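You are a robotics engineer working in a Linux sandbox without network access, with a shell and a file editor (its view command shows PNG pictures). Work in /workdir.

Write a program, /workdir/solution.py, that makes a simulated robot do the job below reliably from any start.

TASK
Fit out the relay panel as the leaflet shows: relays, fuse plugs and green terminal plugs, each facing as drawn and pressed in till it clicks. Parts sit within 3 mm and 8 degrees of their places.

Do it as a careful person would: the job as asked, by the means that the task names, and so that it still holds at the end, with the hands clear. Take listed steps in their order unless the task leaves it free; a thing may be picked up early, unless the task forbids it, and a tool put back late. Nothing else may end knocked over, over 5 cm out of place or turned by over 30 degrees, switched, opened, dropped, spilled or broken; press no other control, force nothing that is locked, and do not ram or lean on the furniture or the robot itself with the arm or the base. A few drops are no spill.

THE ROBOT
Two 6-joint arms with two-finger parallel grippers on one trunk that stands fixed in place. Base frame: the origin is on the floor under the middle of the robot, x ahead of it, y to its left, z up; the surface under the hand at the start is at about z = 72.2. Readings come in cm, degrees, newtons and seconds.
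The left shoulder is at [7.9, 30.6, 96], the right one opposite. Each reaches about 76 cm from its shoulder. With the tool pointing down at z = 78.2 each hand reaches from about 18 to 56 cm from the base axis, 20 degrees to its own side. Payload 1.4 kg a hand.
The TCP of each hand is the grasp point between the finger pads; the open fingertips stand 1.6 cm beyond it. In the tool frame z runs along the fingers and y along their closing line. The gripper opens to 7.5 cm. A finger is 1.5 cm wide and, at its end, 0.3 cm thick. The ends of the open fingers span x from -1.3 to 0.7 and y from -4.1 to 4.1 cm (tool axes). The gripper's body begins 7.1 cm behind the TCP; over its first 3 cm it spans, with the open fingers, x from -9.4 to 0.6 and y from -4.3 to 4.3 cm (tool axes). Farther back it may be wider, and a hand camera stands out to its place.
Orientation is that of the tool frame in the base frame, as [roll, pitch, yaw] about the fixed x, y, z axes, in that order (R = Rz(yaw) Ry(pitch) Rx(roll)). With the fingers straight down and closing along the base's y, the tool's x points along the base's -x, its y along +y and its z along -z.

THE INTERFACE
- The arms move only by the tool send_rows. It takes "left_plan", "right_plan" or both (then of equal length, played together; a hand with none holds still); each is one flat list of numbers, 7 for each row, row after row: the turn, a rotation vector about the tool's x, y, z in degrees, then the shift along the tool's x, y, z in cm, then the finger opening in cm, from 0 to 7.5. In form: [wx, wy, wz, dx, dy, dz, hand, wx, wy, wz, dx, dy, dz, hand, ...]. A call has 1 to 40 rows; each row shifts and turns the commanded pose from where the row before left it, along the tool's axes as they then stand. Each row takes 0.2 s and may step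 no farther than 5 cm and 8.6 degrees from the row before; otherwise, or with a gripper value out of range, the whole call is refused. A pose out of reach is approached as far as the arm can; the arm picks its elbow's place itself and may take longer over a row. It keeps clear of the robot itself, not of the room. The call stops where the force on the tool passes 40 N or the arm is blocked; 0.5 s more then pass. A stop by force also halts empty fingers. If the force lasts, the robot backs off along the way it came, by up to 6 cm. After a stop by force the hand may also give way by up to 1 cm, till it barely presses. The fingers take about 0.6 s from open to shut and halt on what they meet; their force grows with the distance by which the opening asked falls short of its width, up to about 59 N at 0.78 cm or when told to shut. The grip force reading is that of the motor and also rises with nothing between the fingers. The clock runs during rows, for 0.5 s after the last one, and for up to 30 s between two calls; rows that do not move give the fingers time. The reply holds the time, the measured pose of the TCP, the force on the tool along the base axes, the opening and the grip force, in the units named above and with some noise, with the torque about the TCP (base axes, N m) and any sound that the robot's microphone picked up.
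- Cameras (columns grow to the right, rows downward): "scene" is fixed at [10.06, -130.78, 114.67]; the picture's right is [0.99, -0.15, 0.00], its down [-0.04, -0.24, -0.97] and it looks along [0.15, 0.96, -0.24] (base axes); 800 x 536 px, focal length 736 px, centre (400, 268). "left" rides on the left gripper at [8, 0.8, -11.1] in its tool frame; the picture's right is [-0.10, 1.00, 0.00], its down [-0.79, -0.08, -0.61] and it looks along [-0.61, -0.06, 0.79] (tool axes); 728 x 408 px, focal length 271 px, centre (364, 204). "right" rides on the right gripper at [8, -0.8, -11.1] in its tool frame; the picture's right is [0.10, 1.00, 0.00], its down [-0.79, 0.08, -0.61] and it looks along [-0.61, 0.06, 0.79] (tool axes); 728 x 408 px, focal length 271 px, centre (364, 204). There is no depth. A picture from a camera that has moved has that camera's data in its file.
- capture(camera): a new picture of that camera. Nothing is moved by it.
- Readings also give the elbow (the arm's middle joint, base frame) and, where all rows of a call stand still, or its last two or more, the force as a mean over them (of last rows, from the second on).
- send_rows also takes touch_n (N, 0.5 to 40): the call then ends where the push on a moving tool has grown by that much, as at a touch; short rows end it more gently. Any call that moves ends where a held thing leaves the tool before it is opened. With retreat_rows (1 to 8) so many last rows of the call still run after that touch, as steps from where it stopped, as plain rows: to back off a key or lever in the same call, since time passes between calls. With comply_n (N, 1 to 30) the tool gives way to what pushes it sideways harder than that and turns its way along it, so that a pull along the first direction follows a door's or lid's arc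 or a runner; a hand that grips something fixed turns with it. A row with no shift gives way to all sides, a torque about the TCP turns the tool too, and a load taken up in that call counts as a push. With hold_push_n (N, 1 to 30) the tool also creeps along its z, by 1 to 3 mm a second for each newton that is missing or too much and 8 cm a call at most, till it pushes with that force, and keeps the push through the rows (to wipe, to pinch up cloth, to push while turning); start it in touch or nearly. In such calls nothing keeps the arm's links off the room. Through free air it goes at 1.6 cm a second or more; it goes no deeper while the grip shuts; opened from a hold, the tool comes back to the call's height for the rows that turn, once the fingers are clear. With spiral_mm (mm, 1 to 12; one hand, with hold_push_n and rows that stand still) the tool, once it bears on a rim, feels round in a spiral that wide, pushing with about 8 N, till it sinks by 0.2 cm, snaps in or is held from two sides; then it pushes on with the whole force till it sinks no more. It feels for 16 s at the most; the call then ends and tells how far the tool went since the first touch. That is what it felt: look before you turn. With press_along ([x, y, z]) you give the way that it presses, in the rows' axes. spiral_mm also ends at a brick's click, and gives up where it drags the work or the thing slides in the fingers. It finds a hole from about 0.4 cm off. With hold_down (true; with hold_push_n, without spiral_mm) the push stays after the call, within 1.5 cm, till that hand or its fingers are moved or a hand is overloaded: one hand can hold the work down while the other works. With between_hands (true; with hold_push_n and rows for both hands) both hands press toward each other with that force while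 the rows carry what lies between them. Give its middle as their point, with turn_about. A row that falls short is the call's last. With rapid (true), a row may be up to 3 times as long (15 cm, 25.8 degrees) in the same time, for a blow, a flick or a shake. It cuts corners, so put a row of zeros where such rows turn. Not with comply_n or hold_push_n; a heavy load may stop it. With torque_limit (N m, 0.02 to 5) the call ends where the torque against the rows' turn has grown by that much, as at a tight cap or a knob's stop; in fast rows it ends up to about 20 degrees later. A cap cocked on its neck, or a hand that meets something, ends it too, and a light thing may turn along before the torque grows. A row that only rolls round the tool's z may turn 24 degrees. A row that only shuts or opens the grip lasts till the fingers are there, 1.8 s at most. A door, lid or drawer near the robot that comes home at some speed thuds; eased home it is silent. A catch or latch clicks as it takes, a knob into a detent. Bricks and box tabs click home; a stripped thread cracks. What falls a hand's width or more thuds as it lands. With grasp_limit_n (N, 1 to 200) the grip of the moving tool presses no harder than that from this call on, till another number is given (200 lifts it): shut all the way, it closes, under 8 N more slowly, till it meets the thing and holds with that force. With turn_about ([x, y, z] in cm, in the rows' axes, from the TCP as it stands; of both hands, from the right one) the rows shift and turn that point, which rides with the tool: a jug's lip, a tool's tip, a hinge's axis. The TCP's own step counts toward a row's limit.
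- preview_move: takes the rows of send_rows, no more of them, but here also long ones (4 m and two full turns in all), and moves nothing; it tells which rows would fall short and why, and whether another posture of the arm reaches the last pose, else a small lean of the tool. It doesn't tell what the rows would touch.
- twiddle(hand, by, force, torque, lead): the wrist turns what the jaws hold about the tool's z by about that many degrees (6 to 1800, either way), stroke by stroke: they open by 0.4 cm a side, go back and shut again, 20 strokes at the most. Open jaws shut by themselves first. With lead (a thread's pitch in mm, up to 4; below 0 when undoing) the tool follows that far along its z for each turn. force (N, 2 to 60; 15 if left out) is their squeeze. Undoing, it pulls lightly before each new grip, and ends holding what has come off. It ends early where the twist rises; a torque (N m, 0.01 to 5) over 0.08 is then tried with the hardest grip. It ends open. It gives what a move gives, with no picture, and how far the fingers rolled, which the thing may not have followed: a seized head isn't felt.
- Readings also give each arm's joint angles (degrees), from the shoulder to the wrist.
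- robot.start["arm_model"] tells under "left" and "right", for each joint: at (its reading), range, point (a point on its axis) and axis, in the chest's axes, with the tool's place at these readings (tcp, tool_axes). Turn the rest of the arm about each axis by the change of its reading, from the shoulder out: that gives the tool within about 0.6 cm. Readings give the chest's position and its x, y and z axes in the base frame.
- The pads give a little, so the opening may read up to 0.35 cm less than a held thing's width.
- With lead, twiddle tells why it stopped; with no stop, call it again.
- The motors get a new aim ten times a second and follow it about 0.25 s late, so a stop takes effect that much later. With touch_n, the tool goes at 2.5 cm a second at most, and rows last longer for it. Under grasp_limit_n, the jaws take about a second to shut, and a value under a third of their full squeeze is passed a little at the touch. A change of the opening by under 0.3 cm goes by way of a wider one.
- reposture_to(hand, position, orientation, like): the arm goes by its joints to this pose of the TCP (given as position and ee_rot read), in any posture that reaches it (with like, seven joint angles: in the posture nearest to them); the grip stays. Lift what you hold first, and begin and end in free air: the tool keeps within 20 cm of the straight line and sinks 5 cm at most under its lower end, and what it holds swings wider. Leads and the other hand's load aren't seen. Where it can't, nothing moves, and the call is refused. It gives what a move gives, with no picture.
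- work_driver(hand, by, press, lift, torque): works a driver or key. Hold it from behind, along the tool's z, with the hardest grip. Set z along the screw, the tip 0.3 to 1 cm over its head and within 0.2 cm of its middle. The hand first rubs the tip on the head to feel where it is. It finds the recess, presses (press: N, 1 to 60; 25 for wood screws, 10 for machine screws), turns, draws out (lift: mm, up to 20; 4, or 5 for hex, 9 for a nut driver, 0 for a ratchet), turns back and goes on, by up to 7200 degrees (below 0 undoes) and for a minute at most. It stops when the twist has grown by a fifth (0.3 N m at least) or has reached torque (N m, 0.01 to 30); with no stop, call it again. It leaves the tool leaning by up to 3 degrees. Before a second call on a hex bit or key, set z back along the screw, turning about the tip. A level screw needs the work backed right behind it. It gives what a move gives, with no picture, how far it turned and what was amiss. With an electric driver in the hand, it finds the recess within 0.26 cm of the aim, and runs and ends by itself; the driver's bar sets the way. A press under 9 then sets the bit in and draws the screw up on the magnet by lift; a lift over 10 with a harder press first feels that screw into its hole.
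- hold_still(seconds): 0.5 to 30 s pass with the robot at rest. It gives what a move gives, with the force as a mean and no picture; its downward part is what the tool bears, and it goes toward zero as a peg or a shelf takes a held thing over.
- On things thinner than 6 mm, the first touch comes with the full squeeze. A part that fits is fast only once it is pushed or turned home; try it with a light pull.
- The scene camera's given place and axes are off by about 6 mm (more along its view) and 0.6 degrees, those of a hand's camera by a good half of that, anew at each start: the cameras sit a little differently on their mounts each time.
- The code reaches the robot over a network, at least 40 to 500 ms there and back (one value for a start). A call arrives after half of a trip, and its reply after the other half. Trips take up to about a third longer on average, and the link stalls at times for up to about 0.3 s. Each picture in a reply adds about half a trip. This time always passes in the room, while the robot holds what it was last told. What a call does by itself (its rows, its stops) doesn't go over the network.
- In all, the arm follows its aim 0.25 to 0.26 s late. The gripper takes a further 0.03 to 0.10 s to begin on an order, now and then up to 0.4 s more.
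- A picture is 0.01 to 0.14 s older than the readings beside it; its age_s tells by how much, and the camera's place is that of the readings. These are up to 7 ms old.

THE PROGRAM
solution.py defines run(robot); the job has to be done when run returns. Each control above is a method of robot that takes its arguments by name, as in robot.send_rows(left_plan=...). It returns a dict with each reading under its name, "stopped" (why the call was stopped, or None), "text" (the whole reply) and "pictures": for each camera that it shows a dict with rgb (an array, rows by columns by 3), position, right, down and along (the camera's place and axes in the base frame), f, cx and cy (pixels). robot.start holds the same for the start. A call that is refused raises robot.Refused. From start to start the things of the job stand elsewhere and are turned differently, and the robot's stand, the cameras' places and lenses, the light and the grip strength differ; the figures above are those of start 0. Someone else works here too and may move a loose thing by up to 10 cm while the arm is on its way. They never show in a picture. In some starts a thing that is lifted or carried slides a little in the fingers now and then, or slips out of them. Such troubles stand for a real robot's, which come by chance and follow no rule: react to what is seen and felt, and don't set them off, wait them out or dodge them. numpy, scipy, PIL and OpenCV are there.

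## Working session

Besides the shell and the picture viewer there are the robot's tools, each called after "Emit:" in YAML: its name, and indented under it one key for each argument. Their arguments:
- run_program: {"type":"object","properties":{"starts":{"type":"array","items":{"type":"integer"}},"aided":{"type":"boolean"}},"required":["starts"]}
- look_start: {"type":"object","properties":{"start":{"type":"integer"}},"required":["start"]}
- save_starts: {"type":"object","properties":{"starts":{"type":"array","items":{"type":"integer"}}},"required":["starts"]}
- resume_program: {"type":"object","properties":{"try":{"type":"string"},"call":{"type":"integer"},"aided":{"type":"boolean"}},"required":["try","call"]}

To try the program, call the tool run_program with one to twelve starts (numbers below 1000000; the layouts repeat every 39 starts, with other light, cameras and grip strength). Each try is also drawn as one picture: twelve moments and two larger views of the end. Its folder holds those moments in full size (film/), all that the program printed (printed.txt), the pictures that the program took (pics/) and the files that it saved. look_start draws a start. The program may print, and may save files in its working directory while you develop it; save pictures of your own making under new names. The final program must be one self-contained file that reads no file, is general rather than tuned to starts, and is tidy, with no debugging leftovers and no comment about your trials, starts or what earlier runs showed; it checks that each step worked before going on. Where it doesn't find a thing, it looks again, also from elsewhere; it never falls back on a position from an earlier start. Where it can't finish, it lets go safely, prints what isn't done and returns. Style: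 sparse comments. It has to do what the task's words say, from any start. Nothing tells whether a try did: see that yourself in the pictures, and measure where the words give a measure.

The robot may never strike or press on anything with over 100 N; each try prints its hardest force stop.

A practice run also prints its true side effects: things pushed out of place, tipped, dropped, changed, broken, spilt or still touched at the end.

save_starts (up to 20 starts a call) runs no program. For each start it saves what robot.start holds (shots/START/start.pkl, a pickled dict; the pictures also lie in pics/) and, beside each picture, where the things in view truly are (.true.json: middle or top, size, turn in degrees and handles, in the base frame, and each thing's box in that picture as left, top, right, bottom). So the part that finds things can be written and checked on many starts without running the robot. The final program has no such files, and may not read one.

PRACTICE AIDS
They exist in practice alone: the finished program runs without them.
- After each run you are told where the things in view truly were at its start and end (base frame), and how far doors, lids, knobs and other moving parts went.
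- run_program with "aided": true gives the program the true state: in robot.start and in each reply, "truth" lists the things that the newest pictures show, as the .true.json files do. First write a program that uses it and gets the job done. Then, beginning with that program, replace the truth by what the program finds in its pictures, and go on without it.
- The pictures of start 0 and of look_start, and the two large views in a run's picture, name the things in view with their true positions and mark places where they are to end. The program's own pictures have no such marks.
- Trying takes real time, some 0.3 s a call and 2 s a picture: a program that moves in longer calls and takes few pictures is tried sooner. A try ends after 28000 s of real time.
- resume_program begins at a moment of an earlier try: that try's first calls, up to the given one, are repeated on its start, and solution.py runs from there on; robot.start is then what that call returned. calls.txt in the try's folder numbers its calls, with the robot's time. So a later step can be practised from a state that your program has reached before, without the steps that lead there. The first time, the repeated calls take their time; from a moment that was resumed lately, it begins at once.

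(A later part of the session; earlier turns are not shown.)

```bash
cd /workdir && cat src/j_skills.py src/k_main.py
```

```text
# ---------------------------------------------------------------- handling the parts

PAD_GIVE = 0.1
# Where the foot is aimed in turn, from the middle of its socket, and how hard it is then pressed.
TOUCHES = [(0, 0, 18), (0, 0, 22), (0.2, 0, 20), (-0.2, 0, 20), (0, 0.2, 20), (0, -0.2, 20), (0, 0, 28)]


class Held(Guess):
    """A part in the hand; its pose is given in the tool's frame."""

    def __init__(self, kind, T, colour):
        axis = np.abs(T[1, :3]).argmax()
        normal, middle = T[:3, axis] * np.sign(T[1, axis]), kind.bounds.mean(0)
        R = rot(unit(np.cross(normal, Y)) * np.arccos(min(normal[1], 1))) @ T[:3, :3]
        super().__init__(kind, pose(R, apply(T, middle) * (1, 0, 1) - R @ middle))
        self.colour = colour

    @property
    def width(self):
        return span(self.kind, inv(self.T)) - PAD_GIVE


class Fitter(Bench):
    def close_look(self, arm, place, earlier=()):
        """A picture of a place from nearby, and from another side than earlier ones."""
        def preference(q, sight):
            cost = 0.5 * length(q - arm.q) + 6 * np.abs(sight[:, 2] + 0.88)
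            return cost + sum(2 * unit(sight[:, :2]) @ unit((place - p.camera[:3, 3])[:2]) for p in earlier)

        self.travel(arm, self.viewpoint(arm, place, 19, preference))
        return self.look(arm)

    def examine(self, part, kinds):
        """Finds out how a loose part lies; gives the ranked guesses."""
        arm = self.clear_for(self.arms[int(part.place[1] < 0)])
        pictures, options, part.guess = [], [], None
        for wanted in (0.85, 0.65, 0.5):
            pictures.append(self.close_look(arm, part.place, pictures))
            self.note_parts(pictures[-1])
            if part not in self.loose:
                raise Trouble("the part is no longer there")
            options += resting_guesses(pictures[-1], part.colour, kinds, part.place, self.on_strip(part.place))
            guesses = options + (leaning_guesses(pictures, part.colour, kinds, part.place) if pictures[1:] else [])
            for picture in pictures:
                guesses = review(guesses, picture, part.colour)
            guesses = [guess for guess in guesses if length(guess.centre - guesses[0].centre) < 1.5]
            show(pictures[-1], 'examine', part.colour, guesses, guesses[0].centre)
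            if guesses[0].snug > wanted and all(guess.cost > guesses[0].cost + 0.8 for guess in guesses[1:]):
                break
        if guesses[0].snug < 0.5:
            part.tries += 2
            raise Trouble("it does not look like the part")
        part.guess, part.place = guesses[0], guesses[0].centre
        self.note_neighbours(part, pictures[-1])
        return guesses

    def note_neighbours(self, part, picture):
        self.note_parts(picture, part)
        picture.hide(part.guess.corners)
        for other in self.loose:
            if other.guess is None and length(other.place - part.place) < 7:
                guesses = resting_guesses(picture, other.colour, KINDS[other.colour], other.place, self.on_strip(other.place))
                if snugness(guesses[0].kind, guesses[0].T, picture, other.colour) > 0.5:
                    other.guess = guesses[0]

    def on_strip(self, place):
        return bool(self.strips) and Obstacles(self.strips).distances(np.r_[place[:2], TABLE + 0.7][None]).min() < -0.3

    def reach_round(self, arm, T, rise, spare):
        """Brings the open fingers round a part, from where they stand clear of it."""
        above, back = shifted(T, rise), 1.2 * unit(rise)
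        arm.go(above)
        trim = arm.settle(above, PAD, back, (0.5, max(spare - 0.3, 0.15), 0.5))
        arm.go(shifted(T, trim))
        arm.settle(T, PAD, back, (0.14, 0.25, 0.16), trim)
        say('reached', twist_between(T, arm.tool)[3:], trim)

    def pick(self, part, seats, shake):
        checkpoint(self, 'pick', part, seats)
        part.tries += 1
        guesses = self.examine(part, {seat.kind: None for seat in seats})
        cost, arm, G, opening = Planner(self, part.guess.kind, seats, part).pick(part.guess, shake)
        if arm is None:
            raise Trouble("no way to grasp it")
        say('pick', arm.name, cost, G[:3, 1], G[:3, 2], opening)
        self.clear_for(arm)
        T = part.guess.T @ G
        rise = apply(part.guess.T, grid(*part.guess.kind.bounds.T))[:, 2].max() + 0.5 - apply(T, FINGER_END)[:, 2].min()
        arm.grip = opening
        self.travel(arm, shifted(T, Z * (rise + 0.9)))
        picture = self.look(arm)
        guess = review(guesses, picture, part.colour)[0]
        show(picture, 'review', part.colour, [guess], guess.centre - part.place)
        if not guess.same_as(part.guess) or guess.snug < 0.3:
            part.guess = None
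            self.note_parts(picture)
            raise Trouble("it does not lie as it seemed to")
        flip = min(symmetries(guess.kind), key=lambda S: angle_between(guess.T @ S, part.guess.T))
        self.reach_round(arm, guess.T @ flip @ G, Z * rise, (opening - span(guess.kind, G)) / 2)
        in_hand = inv(arm.tool) @ guess.T
        arm.set_grip(0, 4)
        held = min((Held(seat.kind, in_hand, part.colour) for seat in seats),
                   key=lambda held: abs(held.width - arm.opening) + 0.01 * (held.kind is not guess.kind))
        say('shut', arm.opening, held.width, held.kind.name)
        if abs(held.width - arm.opening) > 0.22:
            arm.set_grip(opening, 3)
            arm.go(shifted(arm.tool, Z * (rise + 1)))
            raise Trouble("the grasp missed")
        arm.held = held
        self.loose.remove(part)
        self.bare.share[length((CHART - part.place)[..., :2]) < 3.5] = 1
        arm.go(shifted(arm.tool, 3.5 * Z))
        self.see_held(arm, self.look(arm), fresh=True)

    def see_held(self, arm, picture, fresh=False):
        """Finds how the part sits in the fingers; it may have slid since the last picture."""
        held, view = arm.held, picture.copy()
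        view.camera = arm.mount
        view.mask_hand(arm.mount, fingers=False)
        T = fit_in_hand(held, view, held.colour, fresh)
        show(picture, 'held', held.colour, [Guess(held.kind, arm.tool @ T)], round(snugness(held.kind, T, view, held.colour), 2), np.degrees(rotvec(T @ inv(held.T))), apply(T, held.kind.centre) - held.centre, arm.opening)
        held.T = T

    def hand_over(self, giver, planner):
        checkpoint(self, 'hand over', giver)
        taker, held = self.other(giver), giver.held
        kind, G = held.kind, inv(held.T)
        for _, wished in islice(planner.takeovers(giver, G), 5):
            P = planner.meeting(giver, G, wished)
            if P is not None:
                break
        else:
            raise Trouble("no room to change hands")
        say('meet', P[:3, 3], wished[:3, 1], wished[:3, 2])
        self.travel(giver, P @ G)
        self.see_held(giver, self.look(giver))
        H = next((H for _, H in planner.takeovers(giver, inv(held.T)) if angle_between(H, wished) < 15), None)
        if H is None:
            raise Trouble("the part has slid")
        taker.grip = span(kind, H) + 1.6
        self.travel(taker, giver.tool @ held.T @ STAND_OFF @ H)
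        shift, rise = np.zeros(3), kind.size[2] + 0.4 - apply(H, FINGER_END)[:, 2].min()
        try:
            for extra in (2.5, 0.4):
                taker.go(shifted(giver.tool @ held.T, shift) @ shifted(H, (rise + extra) * Z))
                shift, snug = self.see_offered(giver, shift, self.look(taker))
            if snug < 0.36:
                raise Trouble("the other hand does not see the part well")
            shift = self.see_taker(giver, shift)
            offered = shifted(giver.tool @ held.T, shift)
            self.reach_round(taker, offered @ H, rise * offered[:3, 2], 0.8)
            taken = Held(kind, inv(taker.tool) @ shifted(giver.tool @ held.T, shift), held.colour)
            taker.set_grip(0, 4)
            say('taken', taker.opening, taken.width)
            if abs(taken.width - taker.opening) > 0.3:
                raise Trouble("the other hand missed the part")
        except Trouble:
            taker.set_grip(span(kind, H) + 1.6, 3)
            taker.go(shifted(taker.tool, 5 * P[:3, 2]))
            raise
        giver.held, taker.held = None, taken
        giver.set_grip(span(kind, G) + 1.4, 3)
        giver.go(giver.tool @ inv(G) @ withdrawn(G))
        self.park(giver)
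        self.see_held(taker, self.look(taker), fresh=True)

    def see_offered(self, giver, shift, picture):
        """How far the part in one hand is, for the other hand's camera, from where its own arm has it."""
        held = giver.held
        guess = Guess(held.kind, shifted(giver.tool @ held.T, shift))
        guess = match_outlines(picture, held.colour, [guess], guess.centre, 1.0, facing=True)[0]
        for _ in range(2):
            view, tool = picture.copy(), guess.T @ inv(held.T)
            eye = apply(inv(tool), view.camera[:3, 3])
            for rim in finger_rims(giver.opening):
                if eye[1] / rim[4, 1] > 1:
                    view.hide(apply(tool, np.vstack([rim, rim[-1] * (1, 0, 1) + rim[4] * Y])))
            guess.T = refine_part(guess, [view], held.colour, stiffness(1, 0.3), (8, 5, 3, 2.5, 2, 1.5))
        show(picture, 'offered', held.colour, [guess], guess.centre - apply(giver.tool, held.centre))
        return guess.centre - apply(giver.tool, held.centre), snugness(held.kind, guess.T, view, held.colour)

    def see_taker(self, giver, shift):
        """Corrects that shift along the taking hand's line of sight, by where the giving hand sees its finger."""
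        taker, picture = self.other(giver), self.look(giver)
        tool, centre = shifted(taker.tool, -shift), apply(giver.tool, giver.held.centre)
        sight = unit(centre - apply(tool, taker.mount[:3, 3]))
        steps = grid(np.linspace(-1.5, 1.5, 61), np.linspace(-0.4, 0.4, 17))
        scores = finger_agreement(picture, tool, taker.opening, steps @ (sight, unit(np.cross(sight, centre - picture.camera[:3, 3]))))
        best = (scores - 0.05 * length(steps)).argmax()
        say('taker seen', steps[best], scores[best])
        return shift - sight * steps[best, 0] * (scores[best] > 0.4)

    def put_down(self, arm, P):
        say('put down', P[:3, 3])
        held = arm.held
        self.travel(arm, shifted(P @ inv(held.T), 2 * Z))
        self.see_held(arm, self.look(arm))
        arm.go(shifted(P @ inv(held.T), 0.8 * Z))
        arm.go(shifted(P @ inv(held.T), -0.25 * Z), 0.3)
        self.loose.insert(0, Loose(held.colour, apply(P, held.kind.centre), 4, Guess(held.kind, P)))
        self.let_go(arm, 2)

    def let_go(self, arm, wider):
        arm.held = None
        arm.send([arm.q])
        arm.set_grip(arm.opening + wider, 3)
        arm.go(shifted(arm.tool, 3.5 * Z))

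    def sight_seat(self, arm, goal):
        """The pose that the held part is to have, as this arm has it."""
        picture = self.look(arm, search=True)
        self.see_held(arm, picture)
        P = (self.calibration.panel if picture.panel is None else picture.panel) @ goal
        say('sight', twist_between(P, arm.tool @ arm.held.T) * ([57.3] * 3 + [1] * 3), picture.panel is not None and twist_between(self.calibration.panel @ goal, P)[3:])
        if length(twist_between(P, arm.tool @ arm.held.T)[3:5]) > 2 or angle_between(P, arm.tool @ arm.held.T) > 12:
            raise Trouble("the part is not over its seat")
        return P

    def touch_down(self, arm, T, foot, trim):
        """Sets the foot down lightly till it lands close enough; gives the aim's correction."""
        sink = arm.model.joints(shifted(T, -0.45 * Z)) - arm.model.joints(T)
        for k in range(8):
            arm.approach(shifted(T, trim), foot, 1.5 * Z, [sink])
            miss = apply(arm.tool, foot) - apply(T, foot)
            say('touch', miss, arm.heard)
            trim = trim - beyond_scatter(miss * (1, 1, 0)) - Z * max(miss[2] + 0.1, 0)
            if arm.clicked or length(miss[:2]) < 0.11 + 0.015 * k and miss[2] < 0.05:
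                break
        return trim

    def press(self, arm, foot, most):
        rest = arm.aim
        for forces in ((3, 6, 9, 12, 14), np.linspace(15, most, 4)):
            if not arm.clicked:
                arm.send([rest + arm.lean(-force * Z, foot) for force in forces], 1)
                say('press', forces[-1], arm.force, arm.heard, apply(arm.tool, foot))
        arm.send([(arm.aim + arm.q) / 2, arm.q], 1)

    def press_home(self, arm, goal):
        trim, arm.heard = np.zeros(3), ""
        for x, y, force in TOUCHES:
            P = self.sight_seat(arm, goal)
            foot = apply(arm.held.T, -FOOT * Z)
            fast = (inv(P) @ arm.tool @ arm.held.T)[2, 3] < 0.2
            try:
                if not fast:
                    trim = self.touch_down(arm, P @ pose(p=(x, y, FOOT)) @ inv(arm.held.T), foot, trim)
                self.press(arm, foot, force)
            except Trouble:
                if not arm.clicked:
                    raise
            if fast or arm.clicked:
                return
            arm.go(shifted(arm.tool, 1.7 * Z))
        raise Trouble("it does not click in")

    def plug_in(self, arm, seat, goal):
        self.travel(arm, self.calibration.panel @ shifted(goal, 5.6 * Z) @ inv(arm.held.T))
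        self.sight_seat(arm, goal)
        self.travel(arm, self.calibration.panel @ shifted(goal, (FOOT + 1.6) * Z) @ inv(arm.held.T))
        checkpoint(self, 'plug in ' + seat.name, arm, seat, goal)
        self.press_home(arm, goal)
        seat.filled = True
        self.let_go(arm, 1.1)
        picture = self.look(arm)
        part = Guess(seat.kind, self.calibration.panel @ goal)
        part.T = refine_part(part, [picture], seat.colour, stiffness(1, 0.15))
        show(picture, 'SEATED ' + seat.name, seat.colour, [part], misfit(seat.kind, part.T, picture, seat.colour).round(1))
# ---------------------------------------------------------------- the job

class Job(Fitter):
    @property
    def holder(self):
        return next((arm for arm in self.arms if arm.held), None)

    def carry_on(self, arm, seats, give_up=False):
        """Takes the held part one stage further."""
        held = self.clear_for(arm).held
        planner = Planner(self, held.kind, [seat for seat in seats if seat.colour == held.colour])
        G = inv(held.T)
        finish, seat, goal = planner.finish(arm, G)
        takeover = planner.takeover_cost(arm, G)
        put_down, P = planner.put_down(arm, G, arm.tool @ held.T)
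        say('next', np.round([finish, takeover, put_down], 1))
        if P is not None and (give_up or put_down + 1 < min(finish, takeover)):
            self.put_down(arm, P)
        elif finish < min(takeover + 1, NEVER):
            self.plug_in(arm, seat, goal)
        elif takeover < NEVER:
            self.hand_over(arm, planner)
        else:
            raise Trouble("no way on with this grasp")

    def candidates(self, seats):
        parts = [part for part in self.loose if part.tries < 4 and any(seat.colour == part.colour for seat in seats)]
        return sorted(parts, key=lambda part: part.tries + 1.5 * (part.votes < 3) + 0.5 * (part.place[0] > 62))

    def recover(self):
        """Notes where a part has fallen, and draws the hands back from what they are near."""
        for arm in self.arms:
            if arm.lost:
                place = np.r_[apply(arm.tool, arm.lost.centre)[:2], TABLE + 1.2]
                self.loose.insert(0, Loose(arm.lost.colour, place, 3))
                arm.lost = None
            if clearance(arm, arm.tool, arm.grip, self.obstacles(), arm.held) < 0.5:
                with suppress(Trouble):
                    arm.go(shifted(arm.tool, 3 * Z + 1.5 * X * (arm.tool[0, 3] < 27 and arm.tool[2, 3] > TABLE + 6)))

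    def attempt(self, action, *arguments):
        try:
            action(*arguments)
            return True
        except Exception as trouble:
            print("Setback:", trouble)
            say('TROUBLE', trouble, where(trouble))
            self.recover()
            return False

    def fit_one(self, seats):
        """Fills one of these seats; tells whether that worked."""
        setbacks = in_hand = surveys = 0
        for _ in range(30):
            parts = self.candidates(seats)
            if self.holder:
                worked = self.attempt(self.carry_on, self.holder, seats, in_hand > 2)
                in_hand += not worked
            elif parts:
                own = [seat for seat in seats if seat.colour == parts[0].colour]
                worked, in_hand = self.attempt(self.pick, parts[0], own, np.clip(2 * setbacks - 2, 0, 6)), 0
            elif surveys < 4:
                worked, surveys = self.attempt(self.survey), surveys + 1
            else:
                break
            if any(seat.filled for seat in seats):
                return True
            setbacks += not worked
        for _ in range(3):
            if self.holder:
                self.attempt(self.carry_on, self.holder, [], True)
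        return False

    def report(self):
        missing = [f"{seat.name} ({seat.colour} {seat.kind.name})" for seat in self.seats if not seat.filled]
        print("Not fitted: " + ", ".join(missing) if missing else "All parts have clicked in.")


def run(robot):
    job = Job(robot)
    for arm in job.arms:
        arm.repose(arm.model.joints(arm.rest))
    for step in job.steps:
        all(job.fit_one([seat for seat in step if not seat.filled]) for _ in step)
    for arm in job.arms * 2:
        job.attempt(job.park, arm)
    job.report()
```

```bash
cd /workdir && cat src/g_space.py src/i_plan.py
```

```text
# ---------------------------------------------------------------- keeping clear

class Obstacles:
    """Boxes, each given as (pose, [low corner, high corner])."""

    def __init__(self, items):
        self.items = items
        self.poses = np.array([T @ pose(p=np.mean(bounds, 0)) for T, bounds in items])
        self.halves = np.array([np.ptp(bounds, axis=0) / 2 for _, bounds in items])

    def distances(self, points, which=slice(None)):
        excess = np.abs(apply(inv(self.poses[which]), points)) - self.halves[which, None]
        return length(np.maximum(excess, 0)) + np.minimum(excess.max(-1), 0)

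    def gap(self, balls, enough=4.0):
        middle = balls[:, :3].mean(0)
        reach = (length(balls[:, :3] - middle) + balls[:, 3]).max() + enough
        near = self.distances(middle[None])[:, 0] < reach
        return (self.distances(balls[:, :3], near) - balls[:, 3]).min(initial=enough)


def balls_at(points, radius):
    return np.c_[points, np.broadcast_to(radius, len(points))]


def moved(T, balls):
    return np.c_[apply(T, balls[:, :3]), balls[:, 3]]


def finger_points():
    points = []
    for z in (1.6, 1.1, 0.6, 0, -0.7, -1.5, -2.4, -3.4, -4.4):
        back, thickness = -0.55 - 0.92 * (1.6 - z), np.interp(-z, (-1.6, 1.3, 5.1), (0.25, 0.75, 2.3))
        points.append(grid(np.linspace(back, 0.65, int((0.65 - back) / (0.75 - 0.12 * z)) + 2), (0, thickness), (z,)))
    points = np.vstack(points)
    return balls_at(points, 0.05 * (1.6 - points[:, 2]))


FINGER = finger_points()
STAND = Obstacles([(np.eye(4), [(-30, -46.5, -14), (12.3, 46.5, -6.5)])])
WRIST = np.vstack([
    balls_at(grid((-7, -4.4, -1.8), (-3.6, -1.2, 1.2, 3.6), (-8.5,)), 2), balls_at(grid((-4.4,), (0,), (-12, -15)), 3.8),
    balls_at(np.linspace((0, 0, -14), (7, 0, -13), 5), 1.2)])
LINK_BALLS = [(4, (0, 0, 3.5)), (4, (0, 0, 0)), (3, (3, 0, 2)), (3, (0, 0, 0)), (2, (18, 0, 6)), (2, (12, 0, 6)),
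              (2, (6, 0, 5)), (2, (0, 0, 0))]


def hand_balls(arm, width):
    finger = FINGER + (0, width / 2, 0, 0)
    rack = balls_at(grid(np.linspace(-8.6, -0.1, 6), np.linspace(-1, 1, 6) * (width / 2 + 1.6), (-6.1,)), 1.2)
    camera = balls_at(apply(arm.mount, [(0, 0, -1.0)]), 2.1)
    return np.vstack([finger, finger * (1, -1, 1, 1), rack, WRIST, camera])


def link_balls(arm, T):
    F = arm.model.base @ link_frames(np.nan_to_num(arm.model.link_angles(T)))
    return balls_at([apply(F[k], point) for k, point in LINK_BALLS], 4.3)


def gap_between(a, b):
    return (length(a[:, None, :3] - b[:, :3]) - a[:, None, 3] - b[:, 3]).min()


def stand_gap(arm, T, hand):
    """The robot keeps clear of its own stand, and goes by its readings in that."""
    read = shifted(forward(np.nan_to_num(arm.model.rough_joints(T))), arm.model.shoulder * Y)
    return STAND.gap(moved(read, np.vstack([hand[:-1], hand[-1] * (1, 1, 1, 0.4)])))


def clearance(arm, T, width, obstacles, held=None):
    hand = hand_balls(arm, width)
    groups = [*np.split(moved(T, hand), [2 * len(FINGER)]), link_balls(arm, T)]
    if held is not None:
        groups.append(moved(T @ held.T, balls_at(grid(*np.linspace(*held.kind.bounds, 3).T), 0)))
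    gap = min(map(obstacles.gap, groups))
    return min(gap, 1.5 * stand_gap(arm, T, hand)) if T[0, 3] < 36 else gap


def arm_boxes(arm):
    T, half = arm.tool, max(arm.grip, 3) / 2
    boxes = [(T, [(-9.6, -6.2, -11), (1, 6.2, -4.8)]), (T, [(-8, -3.5, -18), (10.5, 3.5, -9.5)]),
             (T, [(-6.5, -half - 2.2, -4.8), (1, half + 2.2, -1.5)]), (T, [(-3.5, -half - 0.8, -1.5), (1, half + 0.8, 1.6)])]
    if arm.held:
        boxes.append((T @ arm.held.T, arm.held.kind.bounds))
    return boxes + [(pose(p=ball[:3]), [(-3.8,) * 3, (3.8,) * 3]) for ball in link_balls(arm, T)]


def find_way(arm, goal, obstacles, margin, attempts=range(60)):
    """Joint angles to pass on the way to a tool pose, or None."""
    ends = [arm.tool, goal]
    needs = [min(clearance(arm, T, arm.grip, obstacles, arm.held), margin) - 0.15 for T in ends]
    first, last = arm.q, arm.model.joints(goal)

    def free(a, b):
        poses = arm.model.tool(np.linspace(a, b, int((np.abs(b - a) * (55, 55, 45, 30, 25, 14)).max() / 1.6) + 2))
        for T in poses[np.argsort(np.arange(len(poses)) % 5, kind="stable")]:
            need = min(margin, *[n + 0.25 * max(length(T[:3, 3] - E[:3, 3]) - 2, 0) for n, E in zip(needs, ends)])
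            if clearance(arm, T, arm.grip, obstacles, arm.held) < need:
                return False
        return True

    def raised(T, height):
        for share in (0, 0.3, 0.7, -0.3, -0.8) if height > 0.5 else ():
            q = arm.model.joints(shifted(T, height * (Z + share * unit((arm.model.shoulder - T[:3, 3]) * (1, 1, 0)))))
            if leeway(q) > 1 and stand_gap(arm, arm.model.tool(q), hand_balls(arm, arm.grip)) > 0.5:
                return [q]
        return []

    if leeway(last) < 0:
        return None
    random = np.random.default_rng(0)
    for attempt in attempts:
        level = TABLE + 10 * (attempt < 10 and length((ends[0] - goal)[:2, 3]) > 6)
        lifts = [raised(T, max((0, 2.5, 5, 9, 14)[attempt % 5], level - T[2, 3])) for T in ends]
        stops = [first, *lifts[0], *lifts[1], last]
        if attempt // 5 not in (0, 2):
            detour = (first + last) / 2 + random.normal((0, -0.3, 0.1, 0, 0, 0), 0.1 + 0.008 * attempt)
            stops.insert(len(stops) // 2, detour.clip(LOWER + 0.1, UPPER - 0.1))
        if all(free(a, b) for a, b in zip(stops, stops[1:])):
            return stops[1:]
    return None
# ---------------------------------------------------------------- choosing grasps

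PAD = np.array([-0.1, 0, 0.8])
FINGER_END = np.array([[-0.55, 0, 1.6], [0.6, 0, 1.6], [-2, 0, 0]])
TILTS = (0, -12, 12, -22, 22, -31, 31, -38, -44, -50)
# How far down the body the fingers reach to plug a part in, and how far up those that hand it over.
HEAD_FLOOR = {RELAY: 1.1, FUSE: 0.7, **dict.fromkeys(PLUGS.values(), 0.5)}
TAIL_CEILING = {RELAY: 1.9, FUSE: 1.3, **dict.fromkeys(PLUGS.values(), 0.75)}
NEVER = 1000.0
STAND_OFF = pose(p=7 * Z)


def grasp_pose(closing, up, tilt, over, floor):
    """The tool in a part's frame: pads over a point, finger ends at a level; a negative tilt lowers the camera."""
    approach = turn(closing, tilt) @ -up
    R = np.c_[np.cross(closing, approach), closing, approach]
    p = over - R @ PAD
    return pose(R, p + up * (floor - p @ up - (FINGER_END @ R.T @ up).min()))


def span(kind, G):
    return np.abs(G[:3, 1]) @ np.ptp(kind.bounds, axis=0)


def tilt_cost(degrees):
    return (degrees / 30) ** 2


def head_grasps(kind, floor, closings=(X, -X, Y, -Y)):
    return [grasp_pose(closing, Z, tilt, kind.centre, floor) for closing in closings for tilt in TILTS]


def tail_top(kind, G):
    """How far toward the head the fingers of a grasp cover a part."""
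    points = apply(G, FINGER[FINGER[:, 2] > -1, :3] * (1, 0, 1))
    return points[(np.abs(points[:, :2]) < kind.size[:2] / 2 + 0.6).all(1), 2].max(initial=0)


def tail_grasps(kind, up):
    """Grasps from above, with their costs, that leave the head of a lying part free for the other hand."""
    if up[2] < -0.5:
        return [(grasp_pose(closing, up, 0, kind.centre, -TAIL_CEILING[kind]), 0) for closing in (X, -X, Y, -Y)]
    floor = max(0.28 - np.abs(up) @ kind.size / 2, -0.8)
    grasps = [(grasp_pose(np.cross(Z, up), up, tilt, kind.centre, floor), 2 * tilt_cost(tilt)) for tilt in (0, -12, 12, -22)]
    return [(shifted(G, Z * (TAIL_CEILING[kind] - tail_top(kind, G))), cost) for G, cost in grasps]


def carry_grasps(guess):
    """Any grasp from above that will move a part, with its cost; skew ones turn it as they shut."""
    kind, up = guess.kind, guess.T[2, :3]
    levels = kind.corners[0] @ up
    floors = [max(levels.min() + 0.28, levels.max() - 2.4), levels.mean() - 0.1]
    grasps = []
    for axis, sign in product(np.eye(3), (1, -1)):
        slope = abs(axis @ up)
        if slope < 0.55:
            over = kind.bounds.mean(0) if axis[2] else kind.centre
            for skew, tilt, (rank, floor) in product((0, 18, -18, 34, -34), TILTS, enumerate(floors)):
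                closing = turn(up, skew) @ unit(axis - up * (axis @ up)) * sign
                cost = tilt_cost(tilt) + abs(skew) / 6 + 2 * axis[2] + 1.5 * rank + 8 * slope
                grasps.append((grasp_pose(closing, up, tilt, over, floor), cost))
    return grasps


def withdrawn(G):
    return shifted(G @ pose(p=-4.5 * Z), -2.5 * Z)


def strain(arm, *poses):
    """The cost of being near a joint limit or at full stretch at any of these tool poses."""
    q = arm.model.rough_joints(np.array(poses))
    room = np.minimum(leeway(q), 4.5 * spare_reach(arm.model.link_angles(np.array(poses))) - 2).min(0)
    return np.where(room > 2.5, 3 * np.maximum(1 - room / 22, 0) ** 2, NEVER)


class Planner:
    """Finds the cheapest way for a part to one of some seats: straight, by the other hand, or by the table."""

    def __init__(self, bench, kind, seats, part=None):
        self.bench, self.kind, self.part = bench, kind, part
        self.obstacles = bench.obstacles(without=part)
        self.goals = [(seat, seat.T @ flip) for seat in seats if seat.kind is kind for flip in symmetries(kind)]
        self.finishes, self.stages = {}, {}

    def crowding(self, arm, T, G, rise, spare=(2.2, 1.5, 1.0, 0.6)):
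        """The cost of what is near the hand as it comes down to a pose, and the best opening for it."""
        best = NEVER, 0
        for extra in spare:
            opening = span(self.kind, G) + extra
            gap = min(clearance(arm, shifted(T, Z * h), opening, self.obstacles) for h in (0, rise / 2, rise))
            if gap > -0.12:
                hemmed = max(2 - stand_gap(arm, shifted(T, Z * rise), hand_balls(arm, opening)), 0)
                best = min(best, (12 * max(0.18 - gap, 0) + 2.5 * max(1.5 - extra, 0) + hemmed ** 2, opening))
            if gap > 0.18 or gap < -1:
                break
        return best

    def finish(self, arm, G):
        """Plugging in with this grasp: cost, seat, and the part's pose in the panel's frame."""
        key = arm.name, G.round(3).tobytes()
        if key not in self.finishes:
            options = [(NEVER, None, None)]
            tilt = np.degrees(np.arccos(np.clip(-G[2, 2], -1, 1)))
            if tilt < 58 and apply(G, FINGER_END)[:, 2].min() > 0.1:
                for seat, goal in self.goals:
                    T = self.bench.calibration.panel @ goal @ G
                    cost = strain(arm, shifted(T, -0.7 * Z), shifted(T, 4 * Z)) + 1.5 * tilt_cost(tilt)
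                    if cost < NEVER:
                        options.append((cost + self.crowding(arm, T, G, 3, (1.5, 1.0, 0.6))[0], seat, goal))
            self.finishes[key] = min(options, key=lambda option: option[0])
        return self.finishes[key]

    def takeovers(self, giver, G):
        """The grasps with which the other hand can take the part from this one and plug it in, cheapest first."""
        kind, taker = self.kind, self.bench.other(giver)
        theirs = moved(G, hand_balls(giver, span(kind, G) + 1))
        options = []
        for closing in (X, -X, Y, -Y):
            crossed = abs(closing @ G[:3, 1]) < 0.5
            floor = tail_top(kind, G) - (np.clip(span(kind, G) - 1.85, -0.12, 0.6) if crossed else -0.25)
            floor = max(floor, HEAD_FLOOR[kind])
            if kind.size[2] - floor > 0.55 and abs(G[2, 1]) < 0.5:
                for H in head_grasps(kind, floor, [closing]):
                    wrists = length(apply(G - H, (-4.4, 0, -20)))
                    options.append((self.finish(taker, H)[0] + (2 if crossed else 3) + 0.2 * max(20 - wrists, 0), H))
        for cost, H in sorted(options, key=lambda option: option[0]):
            if cost < NEVER:
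                ours = moved(H, hand_balls(taker, span(kind, H) + 1.6))
                if min(gap_between(a[a[:, 3] > 0.15], b) for a, b in ((ours, theirs), (theirs, ours))) > 0.3:
                    yield cost, H

    def takeover_cost(self, giver, G):
        return next(self.takeovers(giver, G), (NEVER,))[0]

    def meeting(self, giver, G, H):
        """A pose of the part in the air where both hands can hold it, low over bare mat if possible; or None."""
        taker, random = self.bench.other(giver), self.bench.random
        places = random.uniform((24, -18, TABLE + 8), (48, 18, TABLE + 24), (60000, 3))
        P = pose(Rotation.from_quat(random.normal(size=(len(places), 4))).as_matrix(), places)
        P = P[strain(giver, P @ G) < 1.2]
        cost = strain(giver, P @ G, P @ withdrawn(G)) + strain(taker, P @ H, P @ STAND_OFF @ H)
        P, cost = P[cost < 3], cost[cost < 3]
        places, heights = P[:, :3, 3], P[:, 2, 3:] - TABLE - 0.5
        sights = unit(places - apply(P @ H, taker.mount[:3, 3]))
        for spots, weight in ((places - Z * heights, 0.25), (places + sights * heights / np.maximum(-sights[:, 2:], 0.2), 0.15)):
            cost -= weight * self.obstacles.distances(spots)[1:].min(0).clip(0, 6)
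        cost += 0.1 * heights[:, 0] + 0.3 * np.maximum(29 - places[:, 0], 0) + 1.5 * sights[:, 2]
        for T in P[np.argsort(cost)][:1200]:
            hands = (giver, T @ G, T @ withdrawn(G)), (taker, T @ H, T @ STAND_OFF @ H)
            if all(self.has_room(*a, *b[:2]) for a, b in (hands, hands[::-1])):
                if all(self.can_leave(a[0], a[2], *b[:2]) for a, b in (hands, hands[::-1])):
                    return T
        return None

    def has_room(self, arm, near, far, other, theirs):
        body = np.vstack([link_balls(other, theirs), moved(theirs, hand_balls(other, 4.5))])
        return all(gap_between(link_balls(arm, T), body) > 3 and clearance(arm, T, 4.5, self.obstacles) > 2.2 for T in (near, far))

    def can_leave(self, arm, T, other, theirs):
        obstacles = Obstacles(self.obstacles.items + arm_boxes(other.imagined(theirs, 3)))
        return find_way(arm.imagined(T, 4.5), arm.rest, obstacles, 1.8, (0, 2, 3))

    def routes(self, rest):
        """Arms, grasps and costs that bring a part from this way of resting to its seat without putting it down."""
        routes = []
        for arm in self.bench.arms:
            if rest == 0:
                routes += [(arm, G, self.finish(arm, G)[0]) for G in head_grasps(self.kind, HEAD_FLOOR[self.kind])]
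            else:
                routes += [(arm, G, cost + self.takeover_cost(arm, G)) for G, cost in tail_grasps(self.kind, RESTS[rest, 2])]
        return [route for route in routes if route[2] < NEVER]

    def stage(self, rest):
        """Poses on free mat, what it costs to go on from each, and by which route."""
        if rest not in self.stages:
            spots, room = self.bench.free_spots(self.part)
            yaws = np.arange(0, 360, 15)
            places = np.repeat(spots, len(yaws), 0)
            P = resting(self.kind, np.tile(turn(Z, yaws) @ RESTS[rest], (len(spots), 1, 1)), places)
            routes = self.routes(rest)
            costs = np.array([cost + strain(arm, P @ G) for arm, G, cost in routes] + [14 + 0.3 * length(places[:, :2] - (30, 0))])
            cramped = np.repeat(0.5 * np.maximum(6.5 - room, 0), len(yaws))
            self.stages[rest] = P, costs.min(0) + cramped, [(routes + [None])[k] for k in costs.argmin(0)]
        return self.stages[rest]

    def put_down(self, arm, G, T):
        """The cheapest pose on the table for a part that is now at T, held with this grasp."""
        P, onward, routes = self.stage(rest_of(T))
        costs = onward + strain(arm, P @ G) + 0.02 * length(P[:, :3, 3] - T[:3, 3])
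        for k in np.argsort(costs + self.bench.random.uniform(0, 0.4, len(costs)))[:200:4]:
            steps = [(arm, G)] + ([routes[k][:2]] if routes[k] else [])
            if costs[k] < NEVER and all(self.lift_needed(a, P[k] @ S, S) < 0.8 for a, S in steps):
                return costs[k] + 3, shifted(P[k], Z * self.lift_needed(arm, P[k] @ G, G))
        return NEVER, None

    def lift_needed(self, arm, T, G):
        opening = span(self.kind, G) + 2
        lift = max(0.1 - clearance(arm, T, opening, self.obstacles), 0)
        return lift if lift == 0 or clearance(arm, shifted(T, Z * lift), opening, self.obstacles) > 0.05 else NEVER

    def pick(self, guess, shake=0.0):
        """The cheapest way to pick the part up: cost, arm, grasp and opening."""
        best = NEVER, None, None, 0
        rest, arms = rest_of(guess.T), self.bench.arms
        direct = self.routes(rest) if RESTS[rest, 2] @ guess.T[2, :3] > 0.9 else []
        carrying = [(arm, G, cost) for G, cost in carry_grasps(guess) for arm in arms]
        for options in (direct, carrying):
            least = 0 if options is direct else 3 + min([route[2] for route in direct], default=0)
            if least >= best[0]:
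                break
            costs = [cost + strain(arm, guess.T @ G, shifted(guess.T @ G, 3.5 * Z)) + shake * self.bench.random.random()
                     for arm, G, cost in options]
            for k in np.argsort(costs):
                arm, G, _ = options[k]
                if costs[k] + least >= best[0]:
                    break
                cost, opening = self.crowding(arm, guess.T @ G, G, 3.5)
                cost += costs[k]
                if options is carrying and cost + least < best[0]:
                    least = 3 + self.stage(rest)[1].min(initial=NEVER)
                    cost += self.put_down(arm, G, guess.T)[0]
                if cost < best[0]:
                    best = cost, arm, G, opening
        return best
```

```bash
cd /workdir && cat src/e_calib.py src/h_world.py
```

```text
# ---------------------------------------------------------------- what the readings really mean

class ArmModel:
    """Turns motor readings into the true tool pose and back."""

    # Per joint: offset, sag under load, slack taken up by load, slack taken up by motion; then the shoulder's twist.
    SPREAD = np.r_[np.radians([2.5, 1.3, 1.3, 2.8, 2.2, 2.2, 0.01, 0.06, 0.08, 0.15, 0.15, 0.01,
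                               0.01, 0.01, 0.01, 0.3, 0.2, 0.01, 0.12, 0.05, 0.05, 0.1, 0.2, 0.2,
                               0.3, 1.0, 0.01]), 0.5, 0.5, 0.5]

    def __init__(self, shoulder):
        self.shoulder = np.asarray(shoulder, float)
        self.errors = np.zeros(len(self.SPREAD))

    @staticmethod
    def causes(q, slack):
        load = gravity_torque(q)
        return np.stack([np.ones_like(q), load, np.tanh(load / 0.3), slack * np.ones_like(q)], -2)

    def joint_error(self, q, slack):
        return (self.causes(q, slack) * self.errors[:24].reshape(4, 6)).sum(-2)

    @property
    def base(self):
        return nudged(pose(p=self.shoulder), self.errors[24:])

    def tool(self, q, slack=0):
        return self.base @ forward(q + self.joint_error(q, slack))

    def link_angles(self, T):
        return inverse(inv(self.base) @ T)

    def rough_joints(self, T):
        return self.link_angles(T) - self.joint_error(np.radians([0, 45, -10, 50, 0, 0]), 0)

    def joints(self, T, slack=0):
        return self.link_angles(T) - self.joint_error(np.nan_to_num(self.rough_joints(T)), slack)

    def sensitivity(self, q, slack, mount):
        """Twist of the camera for each error, and the covariance of what no error explains."""
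        links = q + self.joint_error(q, slack)
        camera = forward(links) @ mount
        J, R = jacobian(links, camera), camera[..., :3, :3]
        by_joint = (J[..., None, :] * self.causes(q, slack)[..., None, :, :]).reshape(q.shape[:-1] + (6, 24))
        by_base = np.block([[R, np.cross(np.eye(3), camera[..., None, :3, 3]) @ R], [0 * R, R]])
        wobble = J * np.radians([0.1, 0.06, 0.06, 0.12, 0.15, 0.15])
        noise = wobble @ np.swapaxes(wobble, -1, -2) + np.linalg.inv(stiffness(0.1, 0.04))
        return np.concatenate([by_joint, np.swapaxes(by_base, -1, -2)], -1), noise


class Calibration:
    """The errors of both arms and the places where the panel has stood, from all views of the panel."""

    def __init__(self, models):
        self.models, self.views = models, [[] for _ in models]
        self.places, self.covariance = np.zeros((0, 3)), None
        for model in models:
            model.errors[:] = 0

    @property
    def panel(self):
        return flat_pose(self.places[-1])

    def linearise(self, model, q, slack, mount, stand=-1):
        camera, panel = model.tool(q, slack) @ mount, flat_pose(self.places[stand])
        by_arm, noise = model.sensitivity(q, slack, mount)
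        R, swing = camera[..., :3, :3], np.cross(Z, (camera - panel)[..., :3, 3])
        by_place = np.zeros(q.shape[:-1] + (6, 3))
        by_place[..., 3:, 0], by_place[..., 3:, 1] = -R[..., 0, :], -R[..., 1, :]
        by_place[..., 2] = -np.radians(np.concatenate([R[..., 2, :], (swing[..., None, :] @ R)[..., 0, :]], -1))
        blocks = [by_arm * (other is model) for other in self.models]
        blocks += [by_place * chosen[stand, None, None] for chosen in np.eye(len(self.places))]
        return inv(panel) @ camera, np.concatenate(blocks, -1), noise

    def expect(self, model, q, slack, mount):
        """The camera in the panel's frame, and the covariance of that guess."""
        camera, J, noise = self.linearise(model, q, slack, mount)
        return camera, J @ self.covariance @ J.T + noise

    def add(self, model, q, slack, mount, camera, information, moved):
        if moved or not len(self.places):
            T = model.tool(q, slack) @ mount @ inv(camera)
            self.places = np.vstack([self.places, np.r_[T[:2, 3], np.degrees(np.arctan2(T[1, 0], T[0, 0]))]])
        spread = np.linalg.inv(information + stiffness(20, 20))
        self.views[self.models.index(model)].append([q, slack, mount, camera, spread, len(self.places) - 1])
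        for _ in range(5 if min(map(len, self.views)) < 6 else 2):
            self.improve()

    def misses(self):
        """For each arm's views: how the camera depends on the unknowns, its miss, and the weight of that."""
        for model, views in zip(self.models, self.views):
            if views:
                q, slack, mounts, seen, spread, stands = map(np.array, zip(*views))
                camera, J, noise = self.linearise(model, q, slack, mounts[-1], stands)
                yield J, twist_between(camera, seen), np.linalg.inv(noise + spread)

    def discord(self):
        return max(np.einsum("ni,nij,nj->n", miss, W, miss).max() for _, miss, W in self.misses())

    def improve(self):
        H = np.diag(np.r_[np.tile(ArmModel.SPREAD, 2), np.full(self.places.size, 1000.0)] ** -2)
        g = -H @ np.r_[self.models[0].errors, self.models[1].errors, np.zeros(self.places.size)]
        for J, miss, W in self.misses():
            if len(J) > 3:
                W = W / np.sqrt(1 + np.einsum("ni,nij,nj->n", miss, W, miss) / 12)[:, None, None]
            weighted = (W @ J).reshape(-1, len(g))
            H += J.reshape(-1, len(g)).T @ weighted
            g += miss.ravel() @ weighted
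        self.covariance = np.linalg.inv(H)
        *by_arm, by_place = np.split(self.covariance @ g, len(ArmModel.SPREAD) * np.array([1, 2]))
        for model, step in zip(self.models, by_arm):
            model.errors += step
        self.places += by_place.reshape(-1, 3)
# ---------------------------------------------------------------- the bench and what is on it

class Seat:
    def __init__(self, name, colour, kind, place):
        self.name, self.colour, self.kind, self.T = name, colour, kind, pose(p=place)
        self.filled = False


def leaflet_steps():
    relays = [Seat(f"K{k + 1}", colour, RELAY, (x, 4, 4))
              for k, (x, colour) in enumerate(zip(SOCKET_X, ("orange", "blue", "blue", "orange", "purple")))]
    fuses = [Seat("F1", "red", FUSE, (-9.2, -4.2, 3.7)), Seat("F2", "yellow", FUSE, (-5.4, -4.2, 3.7))]
    plugs = [Seat(f"X{k + 1}", "green", PLUGS[ways], (x, -4.5, 3.62))
             for k, (x, ways) in enumerate(((-0.6, 3), (3.7, 5), (8.3, 4)))]
    return [relays, fuses, plugs]


class Loose:
    """A loose part: its colour, where it was seen, and how it lies once it has been examined."""

    def __init__(self, colour, place, votes=0, guess=None):
        self.colour, self.place, self.votes, self.guess = colour, place, votes, guess
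        self.weight, self.tries = 0.0, 0

    @property
    def box(self):
        if self.guess:
            return self.guess.T, self.guess.kind.bounds
        half = np.array([2, 2, 2.4 if KINDS[self.colour][0] is RELAY else 1.6])
        return pose(p=self.place), [-half, half]


SHEET = pose(turn(X, 63.2))
SHEET_SWATCHES = [
    ("light", apply(SHEET, grid(np.linspace(-20, 20, 11), (0.8,), (0,))), 1),
    ("light", apply(SHEET, grid((-20.2, 20.2), (4, 8, 12, 17, 22), (0,))), 1),
    ("mat", apply(SHEET, grid(np.linspace(-18, 18, 5), (3, 10, 20), (0,))), -1),
    ("mat", grid(np.linspace(-20, 20, 11), (-1.2,), (0,)), 1.5),
    ("mat", apply(SHEET, grid((-22.5, 22.5), (0, 3, 6), (0,))), 0.7)]
CHART_STEP = 0.4
CHART = grid(np.arange(170), np.arange(310), (0,)).reshape(170, 310, 3) * CHART_STEP + (14, -62, TABLE)


class Chart:
    """The table from above: where a colour is seen up to a height. Near and new pictures count most."""

    def __init__(self, colour, height):
        self.colour, self.height = colour, height
        self.share, self.weight = np.zeros((2,) + CHART.shape[:2])

    def add(self, picture, telling):
        foot, top = [picture.project(CHART + Z * height) for height in (0, self.height)]
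        rays, share = CHART - picture.camera[:3, 3], picture.share(self.colour)
        weight = sample(picture.clear * telling, top) * sample(picture.clear * telling, foot)
        weight = weight * (30 * rays[..., 2] / length(rays) ** 2) ** 4
        self.weight = np.clip(self.weight, 1e-3, 1.5) + weight
        self.share += (np.minimum(sample(share, foot), sample(share, top)) - self.share) * weight / self.weight


class Bench:
    def __init__(self, robot):
        self.robot = robot
        self.arms = [Arm(robot, name) for name in SIDES]
        for arm in self.arms:
            arm.pair = self.arms
        self.calibration = Calibration([arm.model for arm in self.arms])
        self.steps = leaflet_steps()
        self.seats = sum(self.steps, [])
        self.loose, self.strips, self.sheet, self.calibrated = [], [], None, False
        self.bare, self.pink = Chart("mat", 0), Chart("pink", 1.3)
        self.random = np.random.default_rng(1)

    def other(self, arm):
        return self.arms[arm is self.arms[0]]

    def obstacles(self, arm=None, without=None):
        """All that is in the way, with the other arm if an arm is named."""
        items = [(pose(p=TABLE * Z), [(-200, -200, -20), (200, 200, 0)]),
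                 (pose(p=self.arms[0].model.shoulder * (1, 0, 1)), [(-30, -45, -11.5), (9.5, 45, -6)]),
                 (pose(p=TABLE * Z), [(82, -80, 0), (120, 80, 14)])]
        items += self.strips + [part.box for part in self.loose if part is not without]
        if self.sheet is not None:
            items.append((self.sheet @ SHEET, [(-21.5, -0.3, -25), (21.5, 30.2, 0.4)]))
        if len(self.calibration.places):
            panel = self.calibration.panel
            items += [(panel, [b[0] * (1, 1, 0), b[1]]) for b in PANEL.boxes if b[1, 2] - b[0, 2] > 0.05]
            items += [(panel @ seat.T, seat.kind.bounds) for seat in self.seats if seat.filled and seat is not without]
        return Obstacles(items + (arm_boxes(self.other(arm)) if arm else []))

    def travel(self, arm, goal):
        obstacles = self.obstacles(arm)
        way = find_way(arm, goal, obstacles, 1.8) or find_way(arm, goal, obstacles, 0.6)
        if way is None:
            raise Trouble("no free way")
        before = way[-2] if len(way) > 1 else arm.q
        ease = min(0.5, 0.03 / (np.abs(way[-1] - before).max() + 1e-9))
        arm.follow([*way[:-1], way[-1] + ease * (before - way[-1]), way[-1]])

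    def park(self, arm):
        if length(arm.rest[:3, 3] - arm.tool[:3, 3]) > 6:
            try:
                self.travel(arm, arm.rest)
            except Trouble:
                for hand in self.other(arm), arm:
                    self.travel(hand, hand.rest)
            arm.repose(arm.q)

    def clear_for(self, arm):
        self.park(self.other(arm))
        return arm

    def snap(self, arm):
        data = self.robot.capture(camera=arm.name)["pictures"][arm.name]
        picture = Picture(data, arm.tool @ arm.mount, arm.mount, arm.opening)
        picture.arm, picture.q, picture.slack, picture.panel = arm, arm.q, arm.slack, None
        picture.steady, other = np.abs(arm.aim - arm.q).max() < 0.08, self.other(arm)
        picture.other = np.vstack([moved(other.tool, hand_balls(other, other.opening)), link_balls(other, other.tool)])
        return picture

    def fitted_boxes(self):
        return [apply(seat.T, seat.kind.corners[0] * 1.1) for seat in self.seats if seat.filled]

    def without_parts(self, picture, fitted=True):
        """The picture with the other arm and the held and fitted parts masked."""
        picture = picture.copy()
        picture.hide_balls(picture.other)
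        for arm in self.arms:
            if arm.held:
                picture.hide(apply(arm.tool @ arm.held.T, grid(*arm.held.kind.bounds.T)))
        for corners in self.fitted_boxes() if fitted else ():
            picture.hide(apply(self.calibration.panel, corners))
        return picture

    def measure_panel(self, picture, search=False):
        """Finds the panel in a picture and learns from it; picture.panel is then the panel as that arm has it."""
        arm, calibration = picture.arm, self.calibration
        state = arm.model, picture.q, picture.slack, arm.mount
        picture.camera = arm.model.tool(picture.q, picture.slack) @ arm.mount
        if not picture.steady:
            return False
        camera, information, count, share = None, None, 0, 0
        if calibration.views[self.arms.index(arm)]:
            view, (expected, spread) = self.without_parts(picture), calibration.expect(*state)
            for radii in ((7, 5, 3, 2, 2), (16, 12, 9, 6, 4, 3, 2, 2)):
                camera, information, count, share = track_panel(view, expected, expected, np.linalg.inv(spread) / 4, radii)
                if count < 90 or share > 0.66:
                    break
        if count < 90:
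            share = 0
        if share < 0.68 and (search or count >= 220):
            result = search_panel(self.without_parts(picture, fitted=False), self.fitted_boxes())
            if result[2] >= 180 and result[3] > max(share + 0.03, 0.64):
                camera, information, count, share = result
        found = share > (0.6 if count >= 220 else 0.7)
        if found:
            change = twist_between(calibration.panel, picture.camera @ inv(camera)) if self.calibrated else np.zeros(6)
            moved = length(change[3:5]) + 10 * abs(change[2]) > 1.3
            found = count >= 180 or not moved
        note(picture, count=count, share=share, found=found)
        if found:
            if moved: say('PANEL MOVED', change, count, share)
            calibration.add(*state, camera, information, moved)
            picture.camera = arm.model.tool(picture.q, picture.slack) @ arm.mount
            picture.panel = picture.camera @ inv(camera)
        note(picture, camera=picture.camera, panel=picture.panel)
        return found

    def look(self, arm, search=False):
        picture = self.snap(arm)
        self.measure_panel(picture, search)
        return picture

    def viewpoint(self, arm, target, distance, preference, margin=2.0, lean=12):
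        """A free tool pose that shows the target, cheapest by preference(joint angles, lines of sight)."""
        yaw, pitch, roll = self.random.uniform((-180, -45, -lean), (180, 25, lean), (900, 3)).T
        R = turn(Z, yaw) @ DOWN @ turn(X, roll) @ turn(Y, pitch)
        sight = arm.mount[:3, :3] @ unit(np.array([0, -0.36, 1]))
        obstacles = self.obstacles(arm)
        for extra in (0, 3, 7, 12):
            poses = pose(R, target - R @ (arm.mount[:3, 3] + sight * (distance + extra)))
            q = arm.model.rough_joints(poses)
            usable = np.flatnonzero((leeway(q) > 8) & (spare_reach(q) > 2) & (R[:, 2] @ sight < -0.4))
            for k in usable[np.argsort(preference(q[usable], R[usable] @ sight))][:60]:
                line = np.linspace(apply(poses[k], arm.mount[:3, 3]), target, 12)[:8]
                if clearance(arm, poses[k], arm.grip, obstacles, arm.held) > margin and obstacles.gap(balls_at(line, 1.5)) > 0:
                    return poses[k]
        raise Trouble("nowhere to look from")

    def overview(self, arm):
        pictures, arm.grip = [], 7.5
        for x, y, z, yaw, pitch in ((25, 36, 25, -10, 0), (26, 10, 25, -20, 0), (40, 16, 26, 10, -12),
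                                    (44, 40, 25, 25, -12), (46, 32, 23, -80, -12), (27, 41, 25, 15, 0)):
            T = pose(turn(Z, yaw * arm.side) @ DOWN @ turn(Y, pitch), (x, y * arm.side, TABLE + z))
            with suppress(Trouble):
                if self.calibrated:
                    self.travel(arm, nudged(T, self.random.uniform(-1, 1, 6) * (0.1, 0.05, 0.6, 2, 4, 1)))
                else:
                    arm.follow([arm.model.joints(T).clip(LOWER + 0.05, UPPER - 0.05)], still=2)
            pictures.append(self.snap(arm))
        return pictures

    def calibrate(self, arm, pictures):
        """Views the panel in postures that differ as much as they can."""
        views = self.calibration.views[self.arms.index(arm)]

        def novelty(q, sight):
            seen = np.array([view[0] for view in views] or [arm.q])
            return 2 * np.maximum(sight[:, 2] + 0.75, 0) - length((q[:, None] - seen) * (1, 1, 1, 1, 1.5, 0.6)).min(1)

        for distance in (32, 30, 28, 26, 24, 24, 30, 27):
            if len(views) < 7:
                margin = 2.5 if len(views) > 2 else 3.9
                self.travel(arm, self.viewpoint(arm, apply(self.calibration.panel, 2 * Z), distance, novelty, margin, 25))
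                pictures.append(self.look(arm, search=True))
                say('discord', round(self.calibration.discord()))
                if self.calibration.discord() > 60:
                    raise Trouble("the views of the panel disagree")
        if len(views) < 3:
            raise Trouble("the panel is not seen well enough")
        for picture in pictures:
            if picture.arm is arm and picture.panel is None:
                self.measure_panel(picture)

    def get_bearings(self):
        """Learns how the cameras and arms truly lie; gives the pictures taken."""
        self.calibration, pictures = Calibration([arm.model for arm in self.arms]), []
        for arm in self.arms:
            own = self.overview(arm)
            pictures += own
            arm.mount = fit_mount(own, arm.side)
            for picture in own:
                picture.mask_hand(arm.mount)
            any(self.measure_panel(picture, search=True) for picture in own[1:] + own[:1])
        if not len(self.calibration.places):
            raise Trouble("the panel is not found")
        self.find_sheet(pictures)
        for arm in self.arms:
            try:
                self.calibrate(arm, pictures)
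            finally:
                self.park(arm)
        self.calibrated = True
        return pictures

    def survey(self):
        """Looks over the whole table from both hands."""
        if self.calibrated:
            pictures = sum((self.overview(self.clear_for(arm)) for arm in self.arms), [])
            if not any([self.measure_panel(picture) for picture in pictures]):
                any(self.measure_panel(picture, search=True) for picture in pictures[::-1])
        else:
            pictures = self.get_bearings()
        self.find_sheet(pictures)
        self.loose = []
        for picture in sorted(pictures, key=lambda picture: picture.camera[2, 2]):
            self.note_parts(picture)

    def find_sheet(self, pictures):
        for picture in pictures:
            picture.camera = picture.arm.model.tool(picture.q, picture.slack) @ picture.arm.mount

        def score(placings):
            return sum(likeness(picture, SHEET_SWATCHES, placings) for picture in pictures)

        placings = flat_pose(grid(np.arange(40, 95, 1.5), np.arange(-30, 31, 4), np.arange(-120, -59, 6)))
        self.sheet, _ = climb(score, placings[score(placings).argmax()], (0, 0, 0.05, 2, 1, 0))

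    def note_ground(self, picture):
        self.bare.add(picture, 1.05 - picture.share("dark"))
        self.pink.add(picture, 0.15 + picture.share("mat") + picture.share("pink"))
        mask = cv2.morphologyEx((self.pink.share > 0.4).astype(np.uint8), cv2.MORPH_CLOSE, np.ones((3, 3)))
        self.strips = []
        for outline in cv2.findContours(mask, cv2.RETR_EXTERNAL, cv2.CHAIN_APPROX_NONE)[0]:
            if cv2.contourArea(outline) * CHART_STEP ** 2 > 20:
                (x, y), (a, b), yaw = cv2.minAreaRect(CHART[outline[:, 0, 1], outline[:, 0, 0], :2].astype(np.float32))
                self.strips.append((flat_pose((x, y, yaw)), [(-a / 2, -b / 2, 0), (a / 2, b / 2, 1.4)]))

    def on_bench(self, place):
        if not (16 < place[0] < 80 and abs(place[1]) < 62):
            return False
        x, y, _ = apply(inv(self.sheet), place)
        u, v, _ = apply(inv(self.calibration.panel), place)
        return (abs(x) > 21 or y < 0) and (abs(u) > 12 or abs(v) > 8)

    def note_parts(self, picture, known=None):
        """Brings the list of loose parts up to date with a picture."""
        picture = self.without_parts(picture)
        if known:
            picture.hide(known.guess.corners)
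        else:
            self.note_ground(picture)
        for colour in KINDS:
            parts = [part for part in self.loose if part.colour == colour and part is not known]
            for place in filter(self.on_bench, spot_parts(picture, colour)):
                part = min(parts, key=lambda part: length((part.place - place)[:2]), default=None)
                if part is None or length((part.place - place)[:2]) > 3:
                    part = Loose(colour, place)
                    self.loose.append(part)
                else:
                    parts.remove(part)
                ray = place - picture.camera[:3, 3]
                whole = picture.sees(place + grid((-2, 2), (-2, 2), (0,))).all()
                weight = (ray[2] / length(ray) ** 2) ** 4 * (1 if whole else 0.02)
                part.weight, part.votes = min(part.weight, 30.0 ** -4) + weight, min(part.votes + 1, 4)
                if part.guess is None:
                    part.place = part.place + (place - part.place) * weight / part.weight
            for part in parts:
                spots = part.place + grid((-0.6, 0.6), (-0.6, 0.6), (0,))
                if picture.sees(spots).all() and sample(picture.share("mat"), picture.project(spots)).min() > 0.6:
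                    part.votes -= 4 if length(part.place - picture.camera[:3, 3]) < 30 else 2
        self.loose = [part for part in self.loose if part.votes > 0]

    def free_spots(self, without=None):
        """Places on the bare mat with room around them, and how much room."""
        bare = np.pad(self.bare.share > 0.5, 1).astype(np.uint8)
        room = cv2.distanceTransform(bare, cv2.DIST_L2, 3)[1:-1:7, 1:-1:7].ravel() * CHART_STEP
        spots = CHART[::7, ::7].reshape(-1, 3) + 0.5 * Z
        room = np.minimum(room, self.obstacles(without=without).distances(spots)[1:].min(0))
        keep = (room > 3.5) & (spots[:, 0] > 26) & (spots[:, 0] < 58) & (np.abs(spots[:, 1]) < 45)
        return spots[keep], room[keep]
```

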